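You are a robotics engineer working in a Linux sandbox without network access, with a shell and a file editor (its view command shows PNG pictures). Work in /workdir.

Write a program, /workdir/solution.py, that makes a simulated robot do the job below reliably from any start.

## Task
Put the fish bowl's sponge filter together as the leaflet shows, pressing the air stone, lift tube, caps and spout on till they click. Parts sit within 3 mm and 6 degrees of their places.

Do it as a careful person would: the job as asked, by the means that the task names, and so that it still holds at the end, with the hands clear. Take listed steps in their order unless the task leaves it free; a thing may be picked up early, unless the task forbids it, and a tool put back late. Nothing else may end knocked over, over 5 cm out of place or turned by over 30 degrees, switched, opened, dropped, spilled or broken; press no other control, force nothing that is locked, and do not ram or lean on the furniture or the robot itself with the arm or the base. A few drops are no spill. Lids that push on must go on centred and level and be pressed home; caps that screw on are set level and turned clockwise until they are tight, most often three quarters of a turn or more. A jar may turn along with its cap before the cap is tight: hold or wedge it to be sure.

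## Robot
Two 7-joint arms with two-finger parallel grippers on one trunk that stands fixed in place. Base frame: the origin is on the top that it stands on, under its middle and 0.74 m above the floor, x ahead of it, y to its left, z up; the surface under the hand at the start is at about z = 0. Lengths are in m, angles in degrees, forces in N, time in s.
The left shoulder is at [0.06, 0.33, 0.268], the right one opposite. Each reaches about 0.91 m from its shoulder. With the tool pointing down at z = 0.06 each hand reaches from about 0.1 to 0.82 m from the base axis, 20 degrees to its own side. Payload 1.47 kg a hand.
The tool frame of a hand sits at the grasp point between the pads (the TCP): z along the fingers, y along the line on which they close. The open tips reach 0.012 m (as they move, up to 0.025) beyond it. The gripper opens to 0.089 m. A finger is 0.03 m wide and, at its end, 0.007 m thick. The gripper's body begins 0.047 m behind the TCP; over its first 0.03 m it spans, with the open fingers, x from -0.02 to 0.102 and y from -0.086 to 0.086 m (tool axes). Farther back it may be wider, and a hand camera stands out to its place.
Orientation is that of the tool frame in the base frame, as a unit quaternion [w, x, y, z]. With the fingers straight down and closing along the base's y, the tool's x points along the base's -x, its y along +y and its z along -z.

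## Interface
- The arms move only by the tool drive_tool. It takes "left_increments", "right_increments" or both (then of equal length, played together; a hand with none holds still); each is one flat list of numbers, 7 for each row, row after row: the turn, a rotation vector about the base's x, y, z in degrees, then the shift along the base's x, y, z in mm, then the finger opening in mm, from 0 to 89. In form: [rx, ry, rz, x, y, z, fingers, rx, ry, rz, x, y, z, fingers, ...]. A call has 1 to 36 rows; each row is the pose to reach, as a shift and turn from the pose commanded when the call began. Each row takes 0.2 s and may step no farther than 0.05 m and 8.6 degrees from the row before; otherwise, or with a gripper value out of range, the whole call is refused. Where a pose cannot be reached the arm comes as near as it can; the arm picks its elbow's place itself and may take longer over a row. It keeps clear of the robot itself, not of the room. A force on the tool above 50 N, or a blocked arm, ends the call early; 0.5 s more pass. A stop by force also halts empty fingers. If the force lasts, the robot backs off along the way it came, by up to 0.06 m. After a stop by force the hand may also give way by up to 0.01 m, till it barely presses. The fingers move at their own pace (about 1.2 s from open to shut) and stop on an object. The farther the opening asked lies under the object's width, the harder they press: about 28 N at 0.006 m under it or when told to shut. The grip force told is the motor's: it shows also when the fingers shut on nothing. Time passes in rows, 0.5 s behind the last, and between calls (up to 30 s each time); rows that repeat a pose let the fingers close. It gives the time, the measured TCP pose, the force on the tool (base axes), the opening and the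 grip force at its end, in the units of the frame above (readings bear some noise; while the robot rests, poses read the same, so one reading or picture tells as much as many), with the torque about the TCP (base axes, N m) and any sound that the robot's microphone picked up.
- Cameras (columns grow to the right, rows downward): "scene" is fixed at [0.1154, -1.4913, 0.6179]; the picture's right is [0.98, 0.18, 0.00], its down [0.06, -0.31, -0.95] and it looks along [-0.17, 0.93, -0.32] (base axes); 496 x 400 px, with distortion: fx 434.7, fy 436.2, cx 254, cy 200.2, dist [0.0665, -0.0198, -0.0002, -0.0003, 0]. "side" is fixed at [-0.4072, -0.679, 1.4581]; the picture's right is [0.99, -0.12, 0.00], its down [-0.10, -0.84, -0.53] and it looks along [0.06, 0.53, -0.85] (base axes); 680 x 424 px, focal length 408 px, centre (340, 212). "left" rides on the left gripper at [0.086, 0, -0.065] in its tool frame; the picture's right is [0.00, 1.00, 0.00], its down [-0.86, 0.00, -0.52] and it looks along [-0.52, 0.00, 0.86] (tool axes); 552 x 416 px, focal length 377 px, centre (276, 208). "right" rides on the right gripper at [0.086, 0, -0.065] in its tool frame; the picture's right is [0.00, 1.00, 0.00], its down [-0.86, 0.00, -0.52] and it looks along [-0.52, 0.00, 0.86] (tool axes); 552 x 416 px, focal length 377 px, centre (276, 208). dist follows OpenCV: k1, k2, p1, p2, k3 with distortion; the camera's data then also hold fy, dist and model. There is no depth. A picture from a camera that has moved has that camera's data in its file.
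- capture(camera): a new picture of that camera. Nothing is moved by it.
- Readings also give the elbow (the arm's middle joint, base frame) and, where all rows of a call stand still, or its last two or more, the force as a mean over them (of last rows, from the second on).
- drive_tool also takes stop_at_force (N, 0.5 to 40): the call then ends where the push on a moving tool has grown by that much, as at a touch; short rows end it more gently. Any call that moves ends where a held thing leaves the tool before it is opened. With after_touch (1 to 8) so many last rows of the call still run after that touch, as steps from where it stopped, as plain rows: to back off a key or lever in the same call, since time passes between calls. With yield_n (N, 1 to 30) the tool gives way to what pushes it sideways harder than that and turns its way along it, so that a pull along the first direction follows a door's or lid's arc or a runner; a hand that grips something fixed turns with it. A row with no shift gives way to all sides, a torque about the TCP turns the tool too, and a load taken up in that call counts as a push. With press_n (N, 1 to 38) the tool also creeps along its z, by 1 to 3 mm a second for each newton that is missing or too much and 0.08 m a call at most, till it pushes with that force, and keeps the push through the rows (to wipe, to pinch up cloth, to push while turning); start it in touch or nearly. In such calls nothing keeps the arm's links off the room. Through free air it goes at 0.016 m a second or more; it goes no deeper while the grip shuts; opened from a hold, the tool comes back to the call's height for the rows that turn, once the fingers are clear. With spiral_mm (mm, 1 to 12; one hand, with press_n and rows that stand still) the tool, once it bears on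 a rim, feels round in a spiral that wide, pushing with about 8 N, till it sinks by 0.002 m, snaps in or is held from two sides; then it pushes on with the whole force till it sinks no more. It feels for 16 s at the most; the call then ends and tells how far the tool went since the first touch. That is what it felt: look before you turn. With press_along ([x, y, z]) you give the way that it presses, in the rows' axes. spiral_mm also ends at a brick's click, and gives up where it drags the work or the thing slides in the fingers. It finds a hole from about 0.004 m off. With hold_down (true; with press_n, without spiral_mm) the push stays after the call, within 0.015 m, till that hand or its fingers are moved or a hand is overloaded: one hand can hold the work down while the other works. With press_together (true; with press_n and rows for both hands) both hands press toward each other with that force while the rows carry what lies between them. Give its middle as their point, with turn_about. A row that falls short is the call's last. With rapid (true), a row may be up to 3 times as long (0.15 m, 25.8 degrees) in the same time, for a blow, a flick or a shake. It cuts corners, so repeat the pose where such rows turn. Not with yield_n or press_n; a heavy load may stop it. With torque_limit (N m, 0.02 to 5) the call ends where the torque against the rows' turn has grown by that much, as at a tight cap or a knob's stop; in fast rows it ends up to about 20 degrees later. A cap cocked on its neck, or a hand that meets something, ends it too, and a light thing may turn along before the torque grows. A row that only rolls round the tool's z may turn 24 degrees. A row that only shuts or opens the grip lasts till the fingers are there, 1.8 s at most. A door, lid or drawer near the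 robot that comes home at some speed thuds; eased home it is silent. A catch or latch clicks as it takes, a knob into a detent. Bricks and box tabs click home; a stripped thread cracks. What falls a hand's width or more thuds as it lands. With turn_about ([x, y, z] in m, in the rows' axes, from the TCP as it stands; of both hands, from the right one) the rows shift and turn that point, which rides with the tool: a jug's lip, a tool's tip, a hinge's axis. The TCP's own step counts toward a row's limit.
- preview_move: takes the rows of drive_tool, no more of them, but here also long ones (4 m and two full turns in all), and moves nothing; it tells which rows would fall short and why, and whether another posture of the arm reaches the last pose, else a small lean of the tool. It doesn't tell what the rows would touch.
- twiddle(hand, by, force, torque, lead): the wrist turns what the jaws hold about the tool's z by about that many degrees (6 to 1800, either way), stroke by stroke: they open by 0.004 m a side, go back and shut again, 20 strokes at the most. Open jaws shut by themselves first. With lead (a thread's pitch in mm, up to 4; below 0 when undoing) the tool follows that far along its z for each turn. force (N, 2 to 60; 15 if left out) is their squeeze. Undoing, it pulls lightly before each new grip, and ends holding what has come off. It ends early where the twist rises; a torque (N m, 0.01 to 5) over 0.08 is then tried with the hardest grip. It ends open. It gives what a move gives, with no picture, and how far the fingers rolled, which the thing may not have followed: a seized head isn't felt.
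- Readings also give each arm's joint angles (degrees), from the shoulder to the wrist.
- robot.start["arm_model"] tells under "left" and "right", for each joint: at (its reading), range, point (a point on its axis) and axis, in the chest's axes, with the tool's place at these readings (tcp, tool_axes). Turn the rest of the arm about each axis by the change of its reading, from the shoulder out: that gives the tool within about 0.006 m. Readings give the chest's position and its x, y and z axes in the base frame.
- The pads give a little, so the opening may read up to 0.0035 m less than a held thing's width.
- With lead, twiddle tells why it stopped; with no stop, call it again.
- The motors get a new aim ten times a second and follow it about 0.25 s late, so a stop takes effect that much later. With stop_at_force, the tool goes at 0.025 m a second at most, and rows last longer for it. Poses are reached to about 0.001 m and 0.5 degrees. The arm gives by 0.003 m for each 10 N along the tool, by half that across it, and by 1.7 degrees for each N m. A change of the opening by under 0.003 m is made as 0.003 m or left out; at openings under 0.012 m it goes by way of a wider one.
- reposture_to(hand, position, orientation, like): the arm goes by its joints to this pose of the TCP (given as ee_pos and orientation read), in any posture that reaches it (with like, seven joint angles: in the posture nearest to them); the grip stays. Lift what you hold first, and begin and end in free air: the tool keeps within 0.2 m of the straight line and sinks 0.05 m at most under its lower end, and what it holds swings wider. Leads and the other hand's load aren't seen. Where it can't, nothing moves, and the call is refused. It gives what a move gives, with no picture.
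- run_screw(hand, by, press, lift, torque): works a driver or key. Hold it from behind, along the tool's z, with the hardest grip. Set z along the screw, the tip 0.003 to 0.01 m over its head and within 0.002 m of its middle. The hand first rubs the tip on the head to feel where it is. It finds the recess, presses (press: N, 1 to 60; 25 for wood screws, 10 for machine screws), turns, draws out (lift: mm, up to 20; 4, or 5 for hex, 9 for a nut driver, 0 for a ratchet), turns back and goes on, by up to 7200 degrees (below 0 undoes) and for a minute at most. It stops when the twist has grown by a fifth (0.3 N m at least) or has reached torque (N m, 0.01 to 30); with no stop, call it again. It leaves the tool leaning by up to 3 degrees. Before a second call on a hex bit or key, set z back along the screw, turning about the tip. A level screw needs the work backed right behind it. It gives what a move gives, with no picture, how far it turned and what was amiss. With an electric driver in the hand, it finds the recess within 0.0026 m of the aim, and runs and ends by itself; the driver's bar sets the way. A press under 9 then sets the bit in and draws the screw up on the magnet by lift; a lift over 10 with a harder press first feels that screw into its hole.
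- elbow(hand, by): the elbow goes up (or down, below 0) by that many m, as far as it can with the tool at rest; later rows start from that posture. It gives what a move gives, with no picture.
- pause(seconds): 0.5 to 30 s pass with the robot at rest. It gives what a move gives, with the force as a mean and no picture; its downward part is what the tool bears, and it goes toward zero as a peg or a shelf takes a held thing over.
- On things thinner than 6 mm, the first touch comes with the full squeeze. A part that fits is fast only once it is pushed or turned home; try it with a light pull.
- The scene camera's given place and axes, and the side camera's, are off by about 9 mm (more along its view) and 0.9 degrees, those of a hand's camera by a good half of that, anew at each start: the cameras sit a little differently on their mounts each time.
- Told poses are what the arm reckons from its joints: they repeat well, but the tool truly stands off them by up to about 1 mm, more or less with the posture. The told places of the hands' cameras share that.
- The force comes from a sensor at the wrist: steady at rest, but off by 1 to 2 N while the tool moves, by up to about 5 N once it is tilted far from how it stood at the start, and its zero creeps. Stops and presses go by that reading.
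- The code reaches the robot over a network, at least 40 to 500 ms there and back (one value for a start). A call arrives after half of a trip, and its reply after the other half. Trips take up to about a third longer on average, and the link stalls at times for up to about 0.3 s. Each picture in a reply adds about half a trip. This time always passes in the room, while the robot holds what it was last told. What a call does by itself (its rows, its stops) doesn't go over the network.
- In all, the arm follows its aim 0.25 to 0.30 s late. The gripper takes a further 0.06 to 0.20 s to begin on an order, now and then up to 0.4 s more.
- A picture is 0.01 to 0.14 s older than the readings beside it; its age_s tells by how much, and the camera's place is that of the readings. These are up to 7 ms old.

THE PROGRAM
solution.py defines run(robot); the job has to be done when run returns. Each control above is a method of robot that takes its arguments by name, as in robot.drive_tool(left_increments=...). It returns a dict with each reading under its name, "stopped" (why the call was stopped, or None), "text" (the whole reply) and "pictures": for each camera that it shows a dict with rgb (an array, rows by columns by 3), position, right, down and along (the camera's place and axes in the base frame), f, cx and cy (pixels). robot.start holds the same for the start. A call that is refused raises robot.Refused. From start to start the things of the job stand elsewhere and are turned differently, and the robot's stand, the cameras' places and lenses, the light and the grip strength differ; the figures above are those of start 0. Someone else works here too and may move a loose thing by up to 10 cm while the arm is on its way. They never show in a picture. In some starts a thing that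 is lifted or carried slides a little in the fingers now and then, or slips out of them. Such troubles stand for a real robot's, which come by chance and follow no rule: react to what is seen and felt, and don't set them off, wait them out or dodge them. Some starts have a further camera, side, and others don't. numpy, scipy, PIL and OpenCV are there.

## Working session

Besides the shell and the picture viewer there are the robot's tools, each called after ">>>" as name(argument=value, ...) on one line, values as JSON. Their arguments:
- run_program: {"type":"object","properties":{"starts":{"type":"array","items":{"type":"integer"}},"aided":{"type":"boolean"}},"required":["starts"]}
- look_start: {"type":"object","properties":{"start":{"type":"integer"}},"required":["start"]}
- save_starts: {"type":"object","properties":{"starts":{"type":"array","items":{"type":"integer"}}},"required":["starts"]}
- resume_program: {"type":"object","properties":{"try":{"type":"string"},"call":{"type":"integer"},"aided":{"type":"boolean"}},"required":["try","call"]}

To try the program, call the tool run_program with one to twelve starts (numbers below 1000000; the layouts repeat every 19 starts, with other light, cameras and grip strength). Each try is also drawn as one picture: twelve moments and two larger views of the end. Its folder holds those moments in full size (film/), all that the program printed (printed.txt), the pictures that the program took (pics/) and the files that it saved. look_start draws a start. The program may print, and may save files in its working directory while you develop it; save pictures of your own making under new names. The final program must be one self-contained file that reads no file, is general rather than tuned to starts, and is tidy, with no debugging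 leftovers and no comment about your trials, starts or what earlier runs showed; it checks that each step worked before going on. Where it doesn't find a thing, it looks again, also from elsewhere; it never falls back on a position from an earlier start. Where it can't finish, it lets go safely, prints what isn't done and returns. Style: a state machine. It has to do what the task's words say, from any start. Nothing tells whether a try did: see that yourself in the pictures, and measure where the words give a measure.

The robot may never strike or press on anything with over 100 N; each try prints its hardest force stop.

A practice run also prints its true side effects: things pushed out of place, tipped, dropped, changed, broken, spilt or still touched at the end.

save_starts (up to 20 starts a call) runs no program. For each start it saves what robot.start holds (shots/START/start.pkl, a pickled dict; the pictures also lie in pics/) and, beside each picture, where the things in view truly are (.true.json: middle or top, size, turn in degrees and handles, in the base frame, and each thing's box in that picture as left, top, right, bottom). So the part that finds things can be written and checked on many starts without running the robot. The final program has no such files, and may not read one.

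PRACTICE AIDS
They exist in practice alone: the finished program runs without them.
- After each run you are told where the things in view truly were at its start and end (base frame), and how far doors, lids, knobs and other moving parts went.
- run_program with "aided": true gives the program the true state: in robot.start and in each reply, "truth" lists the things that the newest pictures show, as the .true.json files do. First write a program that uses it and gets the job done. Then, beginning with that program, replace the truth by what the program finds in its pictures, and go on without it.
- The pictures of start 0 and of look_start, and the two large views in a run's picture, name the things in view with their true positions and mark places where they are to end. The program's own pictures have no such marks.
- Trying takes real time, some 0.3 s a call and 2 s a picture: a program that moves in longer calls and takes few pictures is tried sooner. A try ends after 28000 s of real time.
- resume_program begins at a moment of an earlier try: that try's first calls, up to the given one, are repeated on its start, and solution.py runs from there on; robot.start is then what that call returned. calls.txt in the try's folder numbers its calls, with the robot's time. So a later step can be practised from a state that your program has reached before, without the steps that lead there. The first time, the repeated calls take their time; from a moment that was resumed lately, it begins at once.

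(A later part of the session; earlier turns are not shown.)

```bash
cd /workdir; cat src/p5_job.py
```

```text
# ---------------------------------------------------------------- the job

class State(Enum):
    SURVEY = auto()
    CALIBRATE = auto()
    SORT_OUT = auto()
    CHOOSE = auto()
    SEARCH = auto()
    INSPECT = auto()
    PLAN = auto()
    PICK = auto()
    SET_DOWN = auto()
    ALIGN = auto()
    THREAD = auto()
    TRUE_UP = auto()
    PRESS = auto()
    CHECK = auto()
    PUSH = auto()
    REVIEW = auto()
    RECOVER = auto()
    GIVE_UP = auto()
    DONE = auto()


class Job:
    """The state machine: each state is the method of its name, which returns the next state."""
    MOST_SETBACKS = 25
    MOST_STEPS = 400
    HARDEST_PUSH = 46.0
    TRIES = [(0, 0), (1, 0), (-1, 0), (0.5, 0.9), (-0.5, -0.9), (0.5, -0.9), (-0.5, 0.9), (2, 0), (-2, 0)]

    def __init__(self, robot):
        self.rig = Rig(robot)
        self.hands = [Hand(self.rig, "right"), Hand(self.rig, "left")]
        self.hand = self.hands[1]
        self.bench = Bench(self.hands)
        self.seats = leaflet_steps()
        self.overview = []
        self.seat = self.part = self.course = self.target = self.unloaded = None
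        self.shunned = []
        self.lay_anew = self.clicked = False
        self.setbacks = self.searches = self.tries = self.pushes = self.lays = self.clicks = 0

    def run(self, state=State.SURVEY):
        for step in itertools.count():
            if state is State.DONE:
                return
            if self.setbacks > self.MOST_SETBACKS or step > self.MOST_STEPS:
                state = State.GIVE_UP
            try:
                state = getattr(self, state.name.lower())()
            except Exception as trouble:
                print(f"{state.name.lower()}: {trouble}")
                self.setbacks += 1
                state = State.RECOVER

    # ---- helpers

    def planner(self):
        return Planner(self.bench, self.hands, self.hand, self.part, self.shunned)

    def use(self, hand):
        """Lets one arm work; the other waits at its side."""
        if hand is not self.hand:
            self.hand.travel(self.hand.parking, self.bench.airspace())
            self.hand = hand

    def go(self, tool):
        self.hand.travel(tool, self.bench.airspace())

    def glance(self, tools):
        """A picture from the first of the poses that the arm gets to, in a list that is empty if there is none."""
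        if self.hand.load is None:
            self.hand.opening = Hand.OPEN
        for tool in tools[:3]:
            try:
                self.go(tool)
            except NoWay:
                continue
            return [self.hand.look()]
        return []

    def glance_from(self, target, bearing, slants, distances, leeway=50):
        """A picture of a place from about this bearing, in a list that is empty if there is no such view."""
        bearings = bearing + np.linspace(-leeway, leeway, 5)
        options = self.planner().viewpoints(self.hand, target, bearings, slants, distances)
        options.sort(key=lambda option: option[0] + abs(option[1] - bearing) / 40)
        return self.glance([tool for _, _, tool in options])

    def look_round(self, target, distances=(0.19, 0.23, 0.28), slants=(31, 18)):
        """Two pictures of a place from well apart, by the arm that has it easier."""
        planner, pairs = self.planner(), []
        for hand in [self.hand] + [hand for hand in self.hands if hand is not self.hand and not self.hand.load]:
            options = planner.viewpoints(hand, target, range(10 * (self.setbacks % 3), 360, 30), slants, distances)
            facing = lean_and_yaw(hand.pose.R)[1] + 180
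            pairs += [(a[0] + b[0] + max(0, 110 - abs(wrap(a[1] - b[1]))) / 25 + 2.5 * (hand is not self.hand)
                       + (abs(wrap(a[1] - facing)) + abs(wrap(a[1] - b[1]))) / 600, hand, a[2], b[2])
                      for a, b in itertools.permutations(options, 2)]
            if pairs and min(pair[0] for pair in pairs) < 2.5:
                break
        views = []
        if pairs:
            pairs.sort(key=lambda pair: pair[0])
            self.use(pairs[0][1])
            for k in (2, 3):
                views += self.glance(list(dict.fromkeys(pair[k] for pair in pairs if pair[1] is self.hand)))
        if not views:
            raise Trouble("no camera gets a view of that place")
        return views

    def wanted(self):
        return [seat.kind for seat in self.seats if seat.part is None]

    def withdraw(self, distance):
        hand = self.hand
        if not hand.move(hand.pose.shifted(distance * way_out(hand.pose)), 0.008):
            raise Trouble("the hand was stopped as it rose")

    def let_go(self):
        """Opens the fingers and rises off the part, which is returned."""
        hand = self.hand
        part = Thing(hand.load.kind, hand.pose @ hand.load.pose)
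        hand.fingers(self.course.grasp.width + RELEASE)
        hand.load = None
        return part

    # ---- finding things

    def survey(self):
        """Pictures of the whole workplace from high up."""
        self.use(self.hands[0])
        self.overview = []
        for camera_y, y in ((-0.2, -0.22), (0.0, 0.02), (0.17, 0.26)):
            target = np.array([0.32 + 0.015 * (self.setbacks % 3), y, 0])
            sway = np.degrees(np.arctan2(y - camera_y, 0.46))
            self.overview += self.glance([self.hand.view_pose(target, distance, 0, 0).turned(sway * X, target)
                                          for distance in (0.46, 0.42)])
        if all(hand.calibrated for hand in self.hands):
            return State.SORT_OUT
        self.bench.find_furniture(self.overview)
        self.bench.find_foot(self.overview)
        return State.CALIBRATE

    def calibrate(self):
        """Finds how each camera really sits on its hand, from the foot and the fingers."""
        bench = self.bench
        for hand in [hand for hand in self.hands if not hand.calibrated]:
            self.use(hand)
            top = level(bench.foot.middle) + 0.033 * Z
            views = [view for bearing in (0, 70, 150)
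                     for view in self.glance_from(top, -hand.side * bearing, [31], (0.21, 0.25))]
            views += self.glance_from(top, 90 * hand.side, [20], (0.3, 0.33))
            if len(views) < 3:
                raise Trouble("the foot can't be viewed from enough sides")
            if hand.tint is None:
                hand.tint = views[-1].board_tint(bench.board)
            foot = resting(FOOT, turn(heading(bench.foot.pose.R[:, 0]) * Z), bench.foot.middle, bench.ground)
            if fit([foot], views, [], spread_of([0.02, 0.02, 0], [0, 0, 5]), WIDE_RADII, calibrate=True) < 0.55:
                hand.mount = hand.told_mount
                raise Trouble(f"the {hand.name} camera's pictures don't agree")
            bench.foot, hand.calibrated = foot, True
            bench.face_inlet(views)
        bench.find_furniture(self.overview)
        return State.SORT_OUT

    def sort_out(self):
        """Finds the filter and the parts that are still to be fitted in the overview."""
        bench = self.bench
        bench.loose, self.part = [], None
        if bench.sorted_out:
            bench.find_assembly(self.overview)
        bench.find_loose(self.overview, self.wanted())
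        if not bench.sorted_out:
            bench.note_holders()
        bench.sorted_out = True
        return State.CHOOSE

    def choose(self):
        """The leaflet's next step, and a part for it."""
        seat = next((seat for seat in self.seats if seat.part is None), None)
        if seat is None:
            return State.REVIEW
        if seat is not self.seat:
            self.seat, self.shunned, self.lays, self.searches = seat, [], 0, 0
        parts = [thing for thing in self.bench.loose if thing.kind is seat.kind]
        if not parts:
            return State.SEARCH
        place = seat.pose(self.bench.foot).p
        self.part = min(parts, key=lambda part: norm(part.middle - place) + 0.3 * sum(
            norm(tool.p - part.middle) < 0.05 for tool in self.shunned))
        return State.INSPECT

    def search(self):
        """Looks for a missing part from other sides and from closer by."""
        self.searches += 1
        self.part = None
        if self.searches > 3:
            return State.GIVE_UP
        bench = self.bench
        for x, y in ((0, 0), (0, -0.2), (0, 0.22), (-0.12, 0), (0.1, -0.3), (-0.1, -0.3), (0.1, 0.25)):
            place = level(bench.foot.middle) + [x, y, 0] + 0.03 * toward(120 * self.searches)
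            try:
                views = self.look_round(place, (0.32, 0.36), (25, 12))
            except Trouble:
                continue
            bench.find_loose(views, self.wanted())
            if bench.count(self.seat.kind):
                return State.CHOOSE
        return State.SURVEY

    def inspect(self):
        """Measures how the part lies and finds the end that has the socket."""
        bench, part, kind = self.bench, self.part, self.part.kind
        views = self.look_round(part.middle + 0.03 * Z * (kind in TUBES and part.tilt < 45))
        others = bench.things(but=part)
        found, worth = locate(kind, part.middle, views, others, bench.ground, NEAR_RADII, [part])
        if worth < 0.45:
            bench.let_downs.append(part)
            raise Trouble(f"the {kind.name} is not where it was seen")
        part.pose, self.lay_anew = found.pose, False
        if kind.socket:
            if 60 < part.tilt < 120:
                for side in (-1, 1):
                    views += self.glance_from(part.middle, heading(side * part.pose.axis), (55, 43, 31),
                                              (0.17, 0.2, 0.23), 30)
                fit([part], views[-2:], others, spread_of([0.003, 0.003, 0.001], [3, 3, 15]), NEAR_RADII)
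            lower, upper = (0.2 if value is None else value
                            for value in (hollowness(part, views[-2:]), hollowness(part.flipped(), views[-2:])))
            self.lay_anew = kind is STONE and abs(lower - upper) < 0.15 and self.lays < 2
            if upper > lower + 0.15 * (kind is SPOUT):
                part.pose = part.flipped().pose
                fit([part], views[-2:], others, spread_of([0.004, 0.004, 0.001], [3, 3, 10]), NEAR_RADII)
        elif kind in SPONGES and part.tilt > 90:
            part.pose = part.flipped().pose
        bench.follow_board(views)
        bench.settle(part)
        return State.PLAN

    def plan(self):
        self.course = self.planner().plan(self.seat, self.lay_anew)
        return State.PICK

    # ---- handling

    def pick(self):
        """Hovers over the part, looks again, feels its way down and grips."""
        bench, part, grasp, kind = self.bench, self.part, self.course.grasp, self.part.kind
        self.use(self.course.hand)
        hand, rise = self.hand, 0.03 + kind.bite
        part.pose = grasp.tool @ grasp.held.pose
        self.shunned.append(grasp.tool)
        hand.opening = grasp.opening
        self.go(grasp.tool.shifted(rise * way_out(grasp.tool)))
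        view, others, before = hand.look(), bench.things(but=part), part.pose
        turns = 12 * (kind is SPOUT or part.tilt > 45)
        support = fit([part], [view], others, spread_of([0.004, 0.004, 0.0004], [0, 0, turns]), NEAR_RADII)
        if support < 0.3 or Patch(kind, part.middle, [view], others).overlap(part) < 0.45:
            raise Trouble(f"the {kind.name} is no longer under the hand")
        tool = part.pose @ grasp.held.pose.inverse()
        if norm(tool.p - grasp.tool.p) > 0.006 or norm(turn_vector(part.pose.R @ before.R.T)) > 10:
            self.shunned.pop()
            return State.INSPECT
        out = way_out(tool)
        hand.settle(tool.shifted(rise * out))
        room = bench.ground.gap(tool @ finger_skin(round(grasp.opening / MM)))
        sounding = room < 0.003
        touched = not hand.feel(tool.shifted(-0.004 * sounding * out), 0.012 if sounding else 0.004)
        miss = (hand.pose.p - tool.p) @ out
        if miss > 0.003:
            self.withdraw(rise - miss)
            raise Trouble(f"the fingers met something on their way round the {kind.name}")
        if touched and sounding:
            tool = tool.shifted((miss + min(room, 0.0008)) * out)
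            part.pose = part.pose.shifted((miss + room) * out)
        hand.settle(tool)
        hand.fingers(grasp.width - kind.squeeze)
        if hand.width > grasp.width + 0.003 or not (hand.is_propped if kind in SPONGES
                                                    else hand.width > grasp.width - 0.004):
            width = hand.width
            hand.fingers(grasp.opening)
            self.withdraw(rise)
            raise Trouble(f"the grip on the {kind.name} is {width / MM:.0f} mm wide")
        held = hand.pose.inverse() @ part.pose
        hand.load = Thing(kind, Pose(held.p * [1, 0, 1] + grasp.held.pose.p * Y, grasp.held.pose.R))
        bench.loose.remove(part)
        self.part, self.tries = None, 0
        self.shunned.pop()
        self.withdraw(rise)
        return State.ALIGN if self.course.goal.seat else State.SET_DOWN

    def measure_load(self, view):
        """Finds how the part sits between the fingers now; it may have slid."""
        hand, others, held = self.hand, self.bench.things(), view.carried[0]
        kind, gripped, results = hand.load.kind, held.pose, []
        spins = 6 * (kind is SPOUT) * np.abs(hand.load.pose.axis)
        for slide, pivot, doubt, radii in ((0.0003, 1, 0.0, NEAR_RADII), (0.004, 8, 0.15, WIDE_RADII[2:])):
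            held.pose = gripped
            spread = spread_of([0.003, 0.0003, slide], np.maximum([0.5, pivot, 0.5], spins))
            results.append((fit([held], [view], others, spread, radii, frame=view.tool.R) - doubt, held.pose))
        support, pose = max(results, key=lambda result: result[0])
        held.pose = pose if support > 0.35 else gripped
        if not hand.is_propped and Patch(held.kind, held.middle, [view], others).overlap(held) < 0.4:
            hand.load = None
            raise Trouble(f"the {kind.name} is no longer between the fingers")
        hand.load.pose = view.tool.inverse() @ held.pose

    def set_down(self):
        """Lays or stands the part on a free spot."""
        hand, goal = self.hand, self.course.goal
        self.go((goal.pose @ hand.load.pose.inverse()).shifted(0.06 * Z))
        self.measure_load(hand.look())
        tool = goal.pose @ hand.load.pose.inverse()
        hand.settle(tool.shifted(0.06 * Z))
        unloaded = hand.force
        hand.feel(tool.shifted(-0.004 * Z), 0.012 + self.course.fall)
        hand.relax(unloaded)
        if hand.pose.p[2] > tool.p[2] + self.course.fall + 0.006:
            self.withdraw(0.04)
            raise Trouble("something is on the spot that looked free")
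        hand.settle(hand.pose.shifted(0.0005 * Z))
        self.part = self.let_go()
        self.bench.loose.append(self.part)
        self.lays += 1
        self.withdraw(0.05)
        return State.INSPECT

    def measure_seat(self):
        """Measures the held part and its seat in one picture."""
        bench, seat, view = self.bench, self.seat, self.hand.look()
        self.measure_load(view)
        if not bench.refit_assembly([view]):
            raise Trouble("the filter is not where it was")
        self.target = seat.pose(bench.foot)
        if seat.kind is not SPOUT:
            held = view.carried[0].pose
            self.target.R = turn(swing(held.axis, Z)) @ held.R
        if seat.goes_on is not FOOT:
            tube = next(other.part for other in self.seats if other.kind is seat.goes_on and other.side == seat.side)
            seen = Thing(tube.kind, tube.pose)
            fit([seen], [view], bench.things(but=tube), spread_of(0.0003, [0.6, 0.6, 0]), FINE_RADII)
            self.target = self.target.shifted(level(seen.pose @ (tube.kind.length * Z) - self.target.p))

    def over_seat(self, height, aside=np.zeros(3)):
        """The tool's pose that holds the part this high over its place."""
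        return self.target.shifted(height * Z + aside) @ self.hand.load.pose.inverse()

    def way_left(self):
        """How high the held part is over its place."""
        return (self.hand.pose @ self.hand.load.pose.p)[2] - self.target.p[2]

    def back_off(self):
        self.hand.move(self.hand.pose.shifted((self.seat.depth + 0.01 - self.way_left()) * Z), 0.004)
        raise Trouble(f"the {self.seat.kind.name} does not go on")

    def align(self):
        """Holds the part over its seat till a picture shows the two in line."""
        hand, hover = self.hand, self.seat.hover
        self.target = Pose(self.seat.pose(self.bench.foot).p, self.course.goal.pose.R)
        self.go(self.over_seat(hover))
        for _ in range(3):
            self.measure_seat()
            tool = self.over_seat(hover)
            if norm(tool.p - hand.pose.p) < 0.005 and norm(turn_vector(tool.R @ hand.pose.R.T)) < 4:
                break
            hand.settle(tool, tolerance=0.002)
        return State.THREAD

    def thread(self):
        """Gets the part started on its seat: by light tries round the measured place, else in a spiral."""
        hand, seat = self.hand, self.seat
        if not hand.feel(self.over_seat(seat.depth + 0.004), 0.0, 5):
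            hand.move(hand.pose.shifted(0.003 * Z))
        self.unloaded, self.clicks = hand.force, self.rig.clicks()
        frame = turn(heading(hand.pose.R[:, 0]) * Z)
        for offset in self.TRIES:
            hand.settle(self.over_seat(seat.depth + 0.003, frame[:, :2] @ offset * MM), hand.load.pose.p,
                        (0.0004, 0.0004, 0.0015))
            for _ in range(1 + (seat.kind in SPONGES)):
                hand.sink(self.way_left() - seat.depth + 0.006, 0.01, 6)
            if self.is_threaded():
                break
            hand.move(hand.pose.shifted(0.003 * Z), 0.002)
        else:
            hand.settle(self.over_seat(seat.depth + 0.003), hand.load.pose.p)
            hand.spiral(9)
            hand.relax(self.unloaded)
            if not self.is_threaded():
                self.back_off()
        return State.TRUE_UP if seat.kind is SPOUT and self.rig.clicks() == self.clicks else State.PRESS

    def is_threaded(self):
        return self.way_left() < self.seat.depth - 0.0028 or self.rig.clicks() > self.clicks

    def true_up(self):
        """Turns the spout on its tube till the nozzle points away from the air inlet."""
        hand = self.hand
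        hand.relax(self.unloaded)
        for _ in range(2):
            self.measure_seat()
            spout = hand.pose @ hand.load.pose
            error = wrap(heading(self.target.R[:, 0]) - heading(spout.R[:, 0]))
            if abs(error) < 1.5:
                break
            hand.move(hand.pose.turned(error * Z, spout.p))
        return State.PRESS

    def press(self):
        """Leads the part down to its place, presses it till it clicks if it is one that does, and lets go."""
        hand, kind = self.hand, self.seat.kind
        fall = self.planner().shortfall(self.over_seat(0), self.course.grasp.width + RELEASE) * (kind in SPONGES)
        for attempt in range(3):
            hand.sink(self.way_left() - (fall or -0.003), 0.007, 5)
            if self.way_left() < fall + 0.0035 or self.rig.clicks() > self.clicks:
                break
            if attempt == 1 and kind in TUBES:
                hand.spiral(9)
            hand.relax(self.unloaded)
        if kind.clicks and self.way_left() < 0.006 and self.rig.clicks() == self.clicks:
            hand.press(self.way_left() + 0.005, self.HARDEST_PUSH, self.unloaded)
        hand.relax(self.unloaded)
        self.clicked = self.rig.clicks() > self.clicks
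        if not self.clicked and self.way_left() > (self.seat.depth - 0.015 if kind in SPONGES else 0.004):
            self.back_off()
        self.let_go()
        self.pushes = 0
        self.withdraw(0.03 + kind.bite)
        return State.CHECK

    def seated(self, seat, views, others):
        """The part as the views show it at its seat, with how far it stands too high; None if it isn't there."""
        home = seat.pose(self.bench.foot)
        spread = spread_of([0.0005, 0.0005, 0.003], [2, 2, 8 * (seat.kind is SPOUT)])
        best, found = 0.2, None
        for high in np.arange(0, seat.depth + 0.002, 0.008):
            part = Thing(seat.kind, home.shifted(high * Z))
            support = fit([part], views, others, spread, COARSE_RADII)
            worth = support * Patch(seat.kind, part.middle, views, others).overlap(part) - 0.1 * (high > 0)
            if worth > best:
                best, found = worth, part
            if best > 0.6:
                break
        return found, found.pose.p[2] - home.p[2] if found else 0.0

    def check(self):
        """Looks whether the part sits in its place."""
        bench, seat = self.bench, self.seat
        views = [self.hand.look()]
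        bench.refit_assembly(views, [Thing(seat.kind, seat.pose(bench.foot))])
        part, high = self.seated(seat, views, bench.things())
        if part is None or high > 0.002:
            views = self.look_round(seat.pose(bench.foot) @ seat.kind.middle, slants=(45, 31))
            bench.refit_assembly(views, [Thing(seat.kind, seat.pose(bench.foot))])
            part, high = self.seated(seat, views, bench.things())
        if part is None:
            raise Trouble(f"the {seat.kind.name} is not in its place")
        self.part = part
        if (high > 0.0025 or (seat.kind.clicks and not self.clicked)) and self.pushes < 2:
            return State.PUSH
        part.pose = seat.pose(bench.foot)
        seat.part, self.part = part, None
        bench.fitted.append(part)
        print(f"{seat.kind.name} fitted")
        return State.CHOOSE

    def push(self):
        """Pushes a part that stands on its seat home with the finger tips."""
        hand, part, kind = self.hand, self.part, self.seat.kind
        self.pushes += 1
        opening = 0.02 if kind in SPONGES else 0.0
        top = self.seat.pose(self.bench.foot) @ (kind.length * Z)
        high = part.pose.p[2] + kind.length - top[2]
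        self.bench.loose.append(part)
        planner = self.planner()
        tools = [Pose(top + (tip_reach(opening) - 0.001) * Z, tool_axes(yaw)) for yaw in range(0, 360, 15)]
        tool = min(tools, key=lambda tool: planner.shortfall(tool.shifted(0.002 * Z), opening) / 0.001
                   + planner.crowding(tool.shifted(0.002 * Z), opening) + planner.effort(hand, tool))
        hand.opening = opening
        self.go(tool.shifted((high + 0.02) * Z))
        self.bench.loose.remove(part)
        hand.settle(tool.shifted((high + 0.02) * Z))
        unloaded, clicks = hand.force, self.rig.clicks()
        hand.feel(tool.shifted(-0.002 * Z), high + 0.008)
        hand.press(hand.pose.p[2] - tool.p[2] + (0.004 if kind.clicks else 0.001), self.HARDEST_PUSH if kind.clicks else 10, unloaded)
        hand.relax(unloaded)
        self.clicked |= self.rig.clicks() > clicks
        self.withdraw(0.045)
        hand.fingers(0.05)
        return State.CHECK

    # ---- ending

    def review(self):
        """Looks at the finished filter's top parts, which sit right only if all under them do."""
        bench = self.bench
        views = self.look_round(bench.foot.pose @ (0.08 * Z), (0.24, 0.28), (50, 40, 31))
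        bench.refit_assembly(views)
        for seat in self.seats:
            if seat.kind in (CAP, SPOUT) and self.seated(seat, views, bench.things(but=seat.part))[0] is None:
                bench.fitted.remove(seat.part)
                seat.part = None
                raise Trouble(f"the {seat.kind.name} is no longer in its place")
        self.go(self.hand.parking)
        print("the filter is put together")
        return State.DONE

    def plan_to_put_away(self):
        hand, planner = self.hand, self.planner()
        grasp = Grasp(hand.pose, hand.load, self.course.grasp.width, hand.opening, 0.0)
        course = planner.placing(hand, grasp, planner.rest_goals(hand.load.kind), 30)
        if course.hand is None:
            raise Trouble(f"there is no room to put the {hand.load.kind.name} down")
        self.course = course

    def recover(self):
        """After a setback: tries again with the part in the hand, puts it down, or looks at everything anew."""
        hand, bench = self.hand, self.bench
        self.part = None
        if hand.load is None:
            return State.SURVEY
        self.measure_load(hand.look())
        self.tries += 1
        if self.course.goal.seat and self.tries < 4:
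            if not bench.refit_assembly([hand.look()]):
                bench.find_assembly(self.look_round(bench.foot.middle, (0.3, 0.34)))
            return State.ALIGN
        self.plan_to_put_away()
        return State.SET_DOWN

    def give_up(self):
        """Puts down what the hand holds, clears the work and tells what is left to do."""
        hand = self.hand

        def put_away():
            self.plan_to_put_away()
            self.set_down()

        def lower_here():
            hand.sink(hand.pose.p[2], 0.0, 3)
            self.let_go()
            self.withdraw(0.06)

        for step in (put_away, lower_here, None):
            try:
                if step is None:
                    self.go(hand.parking)
                elif hand.load is not None:
                    step()
            except Exception as trouble:
                print(trouble)
        print("not done:", ", ".join(kind.name for kind in self.wanted()) or "the last check")
        return State.DONE


def run(robot):
    Job(robot).run()
```

```bash
cd /workdir; sed -n 383,396p src/p0_geometry.py; sed -n 1,48p src/p1_motion.py; cat src/p4_plan.py
```

```text
            disc = cv2.getStructuringElement(cv2.MORPH_ELLIPSE, (size, size))
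            self.charts[size] = cv2.dilate(self.heights, disc)
        return self.charts[size]

    def gaps(self, points, margins):
        """How far a set of points, or each of several, stays above all that is within each margin."""
        cells = self.cells(points)
        return [(points[..., 2] - self.grown(margin)[cells]).min(-1) for margin in margins]

    def gap(self, points, margin=0.0):
        return float(self.gaps(points, [margin])[0])


# ---------------------------------------------------------------- the arms

class Chain:
    """An arm's joints, to tell which poses it takes with its elbow up."""

    def __init__(self, model, chest):
        self.at = np.array(model["at"], float)
        self.limits = np.array(model["range"], float)
        self.points = chest @ np.array(model["point"], float)
        self.axes = np.array([chest.R @ unit(axis) for axis in model["axis"]])
        self.tool = chest @ Pose(model["tcp"], np.array(model["tool_axes"], float).T)
        self.shoulder = self.points[0]

    def forward(self, joints):
        """The tool's pose, with a point on each joint's axis and that axis."""
        matrix, shift, points, axes = np.eye(3), np.zeros(3), [], []
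        for point, axis, change in zip(self.points, self.axes, joints - self.at):
            points.append(matrix @ point + shift)
            axes.append(matrix @ axis)
            matrix = matrix @ turn(axis * change)
            shift = points[-1] - matrix @ point
        return Pose(shift, matrix) @ self.tool, np.array(points), np.array(axes)

    def solve(self, goal):
        """Joint angles for the pose, well inside their ranges, or None."""
        wrist = goal.p - 0.25 * goal.axis - self.shoulder
        joints = np.array([heading(wrist) * np.sign(self.axes[0, 2]), 0, 0, 110, 0, 70, 0.0])
        pose, _, axes = self.forward(joints)
        aligned = turn(swing(pose.axis, goal.axis)) @ pose.R
        joints[6] = turn_vector(goal.R @ aligned.T) @ goal.axis * np.sign(axes[6] @ pose.axis)
        free = [0, 1, 3, 4, 5, 6]
        for _ in range(25):
            pose, points, axes = self.forward(joints)
            error = np.r_[goal.p - pose.p, 0.3 * np.radians(turn_vector(goal.R @ pose.R.T))]
            if norm(error) < 0.001:
                joints[6] = wrap(joints[6])
                inside = (joints > self.limits[:, 0] + 5) & (joints < self.limits[:, 1] - 5)
                return joints if inside.all() and joints[3] > 25 else None
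            slopes = np.c_[np.cross(axes, pose.p - points), 0.3 * axes][free].T
            step = np.degrees(np.linalg.solve(slopes.T @ slopes + 1e-4 * np.eye(6), slopes.T @ error))
            joints[free] += step * min(1, 25 / np.abs(step).max())
        return None

    def strain(self, joints):
        """How awkward a posture is: stretched, folded, or with the wrist straight or twisted."""
        return (max(0, 60 - joints[3]) / 12 + max(0, joints[3] - 160) / 10 + max(0, 30 - joints[5]) / 8
                + max(0, joints[5] - 125) / 15 + max(0, abs(joints[4]) - 60) / 25
                + max(0, abs(joints[6]) - 135) / 20)
# ---------------------------------------------------------------- planning

RELEASE = 0.009


@dataclass
class Grasp:
    """A way to take a part: the tool's pose, and the part as it then lies in the tool's frame."""
    tool: Pose
    held: Thing
    width: float
    opening: float
    cost: float


@dataclass
class Goal:
    """A pose to bring a part to, how far it may fall to get there, and the cost of what has to follow."""
    pose: Pose
    fall: float = 0.0
    onward: float = 0.0
    seat: Seat = None


@dataclass
class Plan:
    hand: Hand = None
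    grasp: Grasp = None
    goal: Goal = None
    fall: float = 0.0
    cost: float = 14.0


def lean(tool):
    return angle(tool.axis, -Z)


def way_out(tool):
    """The direction nearest to straight up in which the pads slide off a part."""
    return unit(Z - tool.R[:, 1] * tool.R[2, 1])


def is_hidden(target, eye, things):
    for thing in things:
        back = thing.pose.inverse()
        for solid in thing.kind.solids:
            enter, leave = solid.crossing(back @ eye, back.R @ (target - eye))
            if 0 < enter < min(leave, 0.95):
                return True
    return False


def purchases(part):
    """Where the pads can bear on a part. Each is a frame for the part and, in that frame, the direction
    of closing, the width, the line of touch midway between the pads and the point on it to aim at."""
    kind, pose = part.kind, part.pose
    line = np.arange(0.0005, kind.length, MM)[:, None] * Z
    aim = (kind.length - kind.bite / 2) * Z
    if kind is SPOUT:
        off = (NOZZLE_LENGTH - kind.radius) / 2 * X
        on_nozzle = line[np.abs(line[:, 2] - NOZZLE_HEIGHT) < NOZZLE_RADIUS] + off
        for side in (-1, 1):
            yield pose, side * Y, 2 * kind.radius, line, aim
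            yield pose, side * X, NOZZLE_LENGTH + kind.radius, on_nozzle, NOZZLE_HEIGHT * Z + off
        return
    across = unit(np.cross(Z, pose.axis)) if 1 < part.tilt < 179 else Y
    across = unit(across - pose.axis * (across @ pose.axis))
    pose = Pose(pose.p, np.c_[np.cross(across, pose.axis), across, pose.axis])
    for spin in range(0, 360, 15):
        yield pose @ Pose(axes=turn(spin * Z)), Y, 2 * kind.radius, line, aim
    if kind is STONE:
        for side in (-1, 1):
            yield pose, side * Z, kind.length, kind.middle + np.arange(-3, 3.1)[:, None] * MM * Y, kind.middle


def lean_cost(degrees):
    return 0.012 * degrees + 0.3 * (degrees / 45) ** 2


def approaches(part, slope):
    """Each purchase with each direction that the fingers can come from, the most upright first."""
    found = []
    for pose, closing, width, line, aim in purchases(part):
        unusual = 1.5 * (closing[1] == 0)
        closing = pose.R @ closing
        if abs(closing[2]) > slope:
            continue
        straight = pose.R[:, 0] if abs(closing @ pose.axis) > 0.9 else -pose.axis
        for degrees in range(-180, 180, 5 if 60 < part.tilt < 120 else 10):
            along = turn(degrees * closing) @ straight
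            if angle(along, -Z) < 57:
                axes = np.c_[np.cross(closing, along), closing, along]
                found.append((unusual + lean_cost(angle(along, -Z)), pose, axes, width, pose @ line, pose @ aim))
    return sorted(found, key=lambda entry: entry[0])


class Planner:
    """Weighs ways to grip a part and to bring it to its seat, or to where it can be gripped better."""

    def __init__(self, bench, hands, active, part=None, shunned=()):
        self.bench, self.hands, self.active, self.part, self.shunned = bench, hands, active, part, shunned
        self.relief = bench.relief(but=part)
        self.efforts = {}

    def effort(self, hand, tool, rise=0.05):
        """How awkward it is for an arm to come down to a pose."""
        key = (hand.name, rise, *(tool.p / 0.004).round(), *tool.R.ravel().round(2))
        if key not in self.efforts:
            self.efforts[key] = max(self.posture(hand, tool.shifted(up * Z)) for up in {0, rise})
        return self.efforts[key]

    def posture(self, hand, tool):
        joints = hand.chain.solve(tool)
        if joints is None or hand.chain.forearm_gap(joints, self.relief) < 0:
            return np.inf
        outposts = (tool @ np.array([[0, 0, 0], [0.1, 0, -0.08], [0, 0, -0.2]]))[:, :2]
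        nearness = [max(0, (0.15 if post.kind is MAST else 0.18)
                        - np.linalg.norm(outposts - post.pose.p[:2], axis=1).min()) for post in self.bench.posts]
        return hand.chain.strain(joints) + sum(nearness) / 0.015

    def shortfall(self, tool, opening):
        """How far the hand would have to rise from a pose to be clear of everything."""
        width = round(opening / MM)
        return max(0.0, 0.0007 - self.relief.gap(tool @ finger_skin(width), 0.002),
                   0.003 - self.relief.gap(tool @ bulk_skin(width), 0.004))

    def crowding(self, tool, opening):
        """A cost for coming close to things."""
        width = round(opening / MM)
        fingers = self.relief.gaps(tool @ finger_skin(width), (0.004, 0.006, 0.012))
        bulk = self.relief.gaps(tool @ bulk_skin(width), (0.008, 0.014, 0.026))
        return float(np.less(fingers, 0) @ [1.0, 0.5, 0.25] + np.less(bulk, [0.0025, 0.005, 0.008]) @ [0.8, 0.3, 0.15])

    def grasp(self, kind, pose, axes, width, line, aim):
        """The best place for the pads on a line of touch, coming from one direction; None if there is none."""
        tip = tip_reach(width)
        spots = np.array([(x, 0, tip - depth) for x in np.arange(-12, 12.1, 2) * MM
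                          for depth in np.linspace(0.002, kind.bite / 2, 10)])
        touch = (line - aim) @ axes + spots[:, None]
        aside, beyond = np.abs(touch[..., 0]), touch[..., 2] - tip
        length = ((aside < 0.014) & (beyond < -0.0013) & (aside + beyond < 0.0113)).sum(1) * MM
        wanted = min(kind.bite - 0.001, len(line) * MM)
        costs = 2 * (1 - np.minimum(length / wanted, 1)) + np.abs(spots[:, 0]) / 0.02
        best = None
        for play, tight in ((0.014, 0.0), (0.009, 0.4), (0.005, 1.2)):
            tips = np.vstack([tip_skin(round(opening / MM)) for opening in (width, width + play)])
            gaps = self.relief.gaps(tips @ axes.T + (aim - spots @ axes.T)[:, None], (0.002, 0.004, 0.006))
            totals = np.where((gaps[0] > 0.0008) & (length > 0.0045),
                              costs + tight + 1.0 * (gaps[1] < 0) + 0.5 * (gaps[2] < 0), np.inf)
            k = totals.argmin()
            tool = Pose(aim - axes @ spots[k], axes)
            if np.isfinite(totals[k]) and self.shortfall(tool, width + play) == 0:
                cost = costs[k] + tight + self.crowding(tool, width + play)
                if best is None or cost < best.cost:
                    best = Grasp(tool, Thing(kind, tool.inverse() @ pose), width, width + play, cost)
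                if gaps[2][k] > 0:
                    break
        return best

    def blindness(self, hand, grasp, goal):
        """A cost for a seat that fitted parts hide from the camera while the part hovers over it."""
        if goal.seat is None:
            return 0.0
        hovering = goal.pose.shifted(goal.seat.hover * Z)
        eye = (hovering @ grasp.held.pose.inverse() @ hand.mount).p
        entry = goal.pose.p + goal.seat.depth * Z
        hiding = [thing for thing in self.bench.fitted if norm(level(thing.middle - entry)) > 0.01]
        return 0.8 * sum(is_hidden(point, eye, hiding) for point in (entry, hovering.p))

    def placing(self, hand, grasp, goals, limit):
        """The cheapest of the goals for a part in this grasp, as a plan."""
        best, options = Plan(cost=limit), []
        for goal in goals:
            tool = goal.pose @ grasp.held.pose.inverse()
            if lean(tool) < 47 and abs(tool.R[2, 1]) < 0.3:
                options.append((goal.onward + (1.8 if goal.seat else 1) * lean_cost(lean(tool)), goal, tool))
        for cost, goal, tool in sorted(options, key=lambda option: option[0]):
            if cost >= best.cost:
                break
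            opening = grasp.width + RELEASE
            fall = self.shortfall(tool, opening)
            if fall <= goal.fall:
                tool = tool.shifted(fall * Z)
                cost += fall / 0.012 + self.crowding(tool, opening) + self.blindness(hand, grasp, goal)
                if cost < best.cost:
                    cost += self.effort(hand, tool)
                if cost < best.cost:
                    best = Plan(hand, grasp, goal, fall, cost)
        return best

    def cheapest(self, part, goals, limit=Plan.cost, slope=0.6):
        """The cheapest plan that takes a part to one of the goals."""
        best, least = Plan(cost=limit), min(goal.onward for goal in goals)
        ups = np.array([goal.pose.R[2] for goal in goals])
        for cost, pose, axes, *touch in approaches(part, slope):
            if cost + least > best.cost - 0.1:
                break
            if (ups @ (pose.R.T @ axes[:, 2])).min() > -np.cos(np.radians(47)):
                continue
            grasp = self.grasp(part.kind, pose, axes, *touch)
            if grasp is None:
                continue
            cost += grasp.cost + 2 * sum(norm(turn_vector(axes @ tool.R.T)) < 20
                                         and norm(tool.p - grasp.tool.p) < 0.02 for tool in self.shunned)
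            cost += 0.4 * (part.kind is SPOUT) * (1 - grasp.held.pose.R[0, 0])
            for hand in self.hands:
                spent = cost + 1.2 * (hand is not self.active)
                if spent + least < best.cost:
                    spent += self.effort(hand, grasp.tool)
                if spent + least < best.cost:
                    plan = self.placing(hand, grasp, goals, best.cost - spent)
                    if plan.hand:
                        plan.cost += spent
                        best = plan
        return best

    def seat_goals(self, seat):
        pose = seat.pose(self.bench.foot)
        return [Goal(pose @ Pose(axes=turn(spin * Z)), 0.018 * (seat.kind in SPONGES), seat=seat)
                for spin in (range(0, 360, 15) if seat.kind is not SPOUT else [0])]

    def goals_on(self, spot, kind, groups, following):
        """Goals on a spot, from groups of attitudes that look alike, with the cost of the best that can follow."""
        goals = []
        for group in groups:
            things = [resting(kind, axes, spot, self.bench.ground) for axes in group]
            if self.relief.gap(things[0].pose @ kind_skin(kind), 0.004) > -0.001:
                onward = self.cheapest(things[0], following, 12.0, 0.25).cost if following else 0.0
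                goals += [Goal(thing.pose, 0.008, onward + 1.5 * (thing.tilt > 45)) for thing in things]
        return goals

    def rest_goals(self, kind, seat=None):
        """Poses on the free board; given the seat, each with the cost of going on from there."""
        yaws = [turn(yaw * Z) for yaw in range(0, 360, 15)]
        rolls = [[SPOUT_ROLL], [-SPOUT_ROLL]] if kind is SPOUT else [[0, 180]]
        lying = [[yaw @ turn(90 * Y) @ turn(roll * Z) for roll in group] for yaw in yaws[::2] for group in rolls]
        standing = [[yaw] for yaw in yaws[::2]] if kind is SPOUT else [yaws] * kind.stands
        final, goals = self.seat_goals(seat) if seat else [], []
        for spot in self.bench.free_spots(self.relief):
            upright = self.goals_on(spot, kind, standing, final)
            goals += upright + self.goals_on(spot, kind, lying, final and (upright or final))
        return goals

    def plan(self, seat, lay_anew=False):
        """Straight to the seat if that goes well, else by way of a free spot."""
        direct = Plan() if lay_anew else self.cheapest(self.part, self.seat_goals(seat))
        if direct.cost > (3.5 if self.part.tilt < 45 else 5.5):
            goals = self.rest_goals(seat.kind, seat)
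            staged = self.cheapest(self.part, goals, direct.cost - 1.5 if direct.hand else 25) if goals else Plan()
            if staged.hand:
                return staged
        if direct.hand is None:
            raise Trouble(f"no grip on the {seat.kind.name} is found")
        return direct

    def viewpoints(self, hand, target, bearings, slants, distances):
        """Poses from which a hand's camera sees a place, each with its cost and bearing, the cheapest first."""
        airspace, found = self.bench.airspace(), []
        hiding = [thing for thing in self.bench.things(self.part) if norm(level(thing.middle - target)) > 0.02]
        for bearing in bearings:
            for (k, distance), (j, slant) in itertools.product(enumerate(distances), enumerate(slants)):
                tool = hand.view_pose(target, distance, bearing, slant)
                eye = (tool @ hand.mount).p
                if airspace.gap(tool @ hand.skin(hand.OPEN), 0.016) > 0.002 and not is_hidden(target, eye, hiding):
                    found.append((0.5 * (k + j) + self.effort(hand, tool, 0), bearing, tool))
                    if found[-1][0] < 0.5 * (k + j + 1):
                        break
        return sorted((entry for entry in found if entry[0] < 5), key=lambda entry: entry[0])
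```

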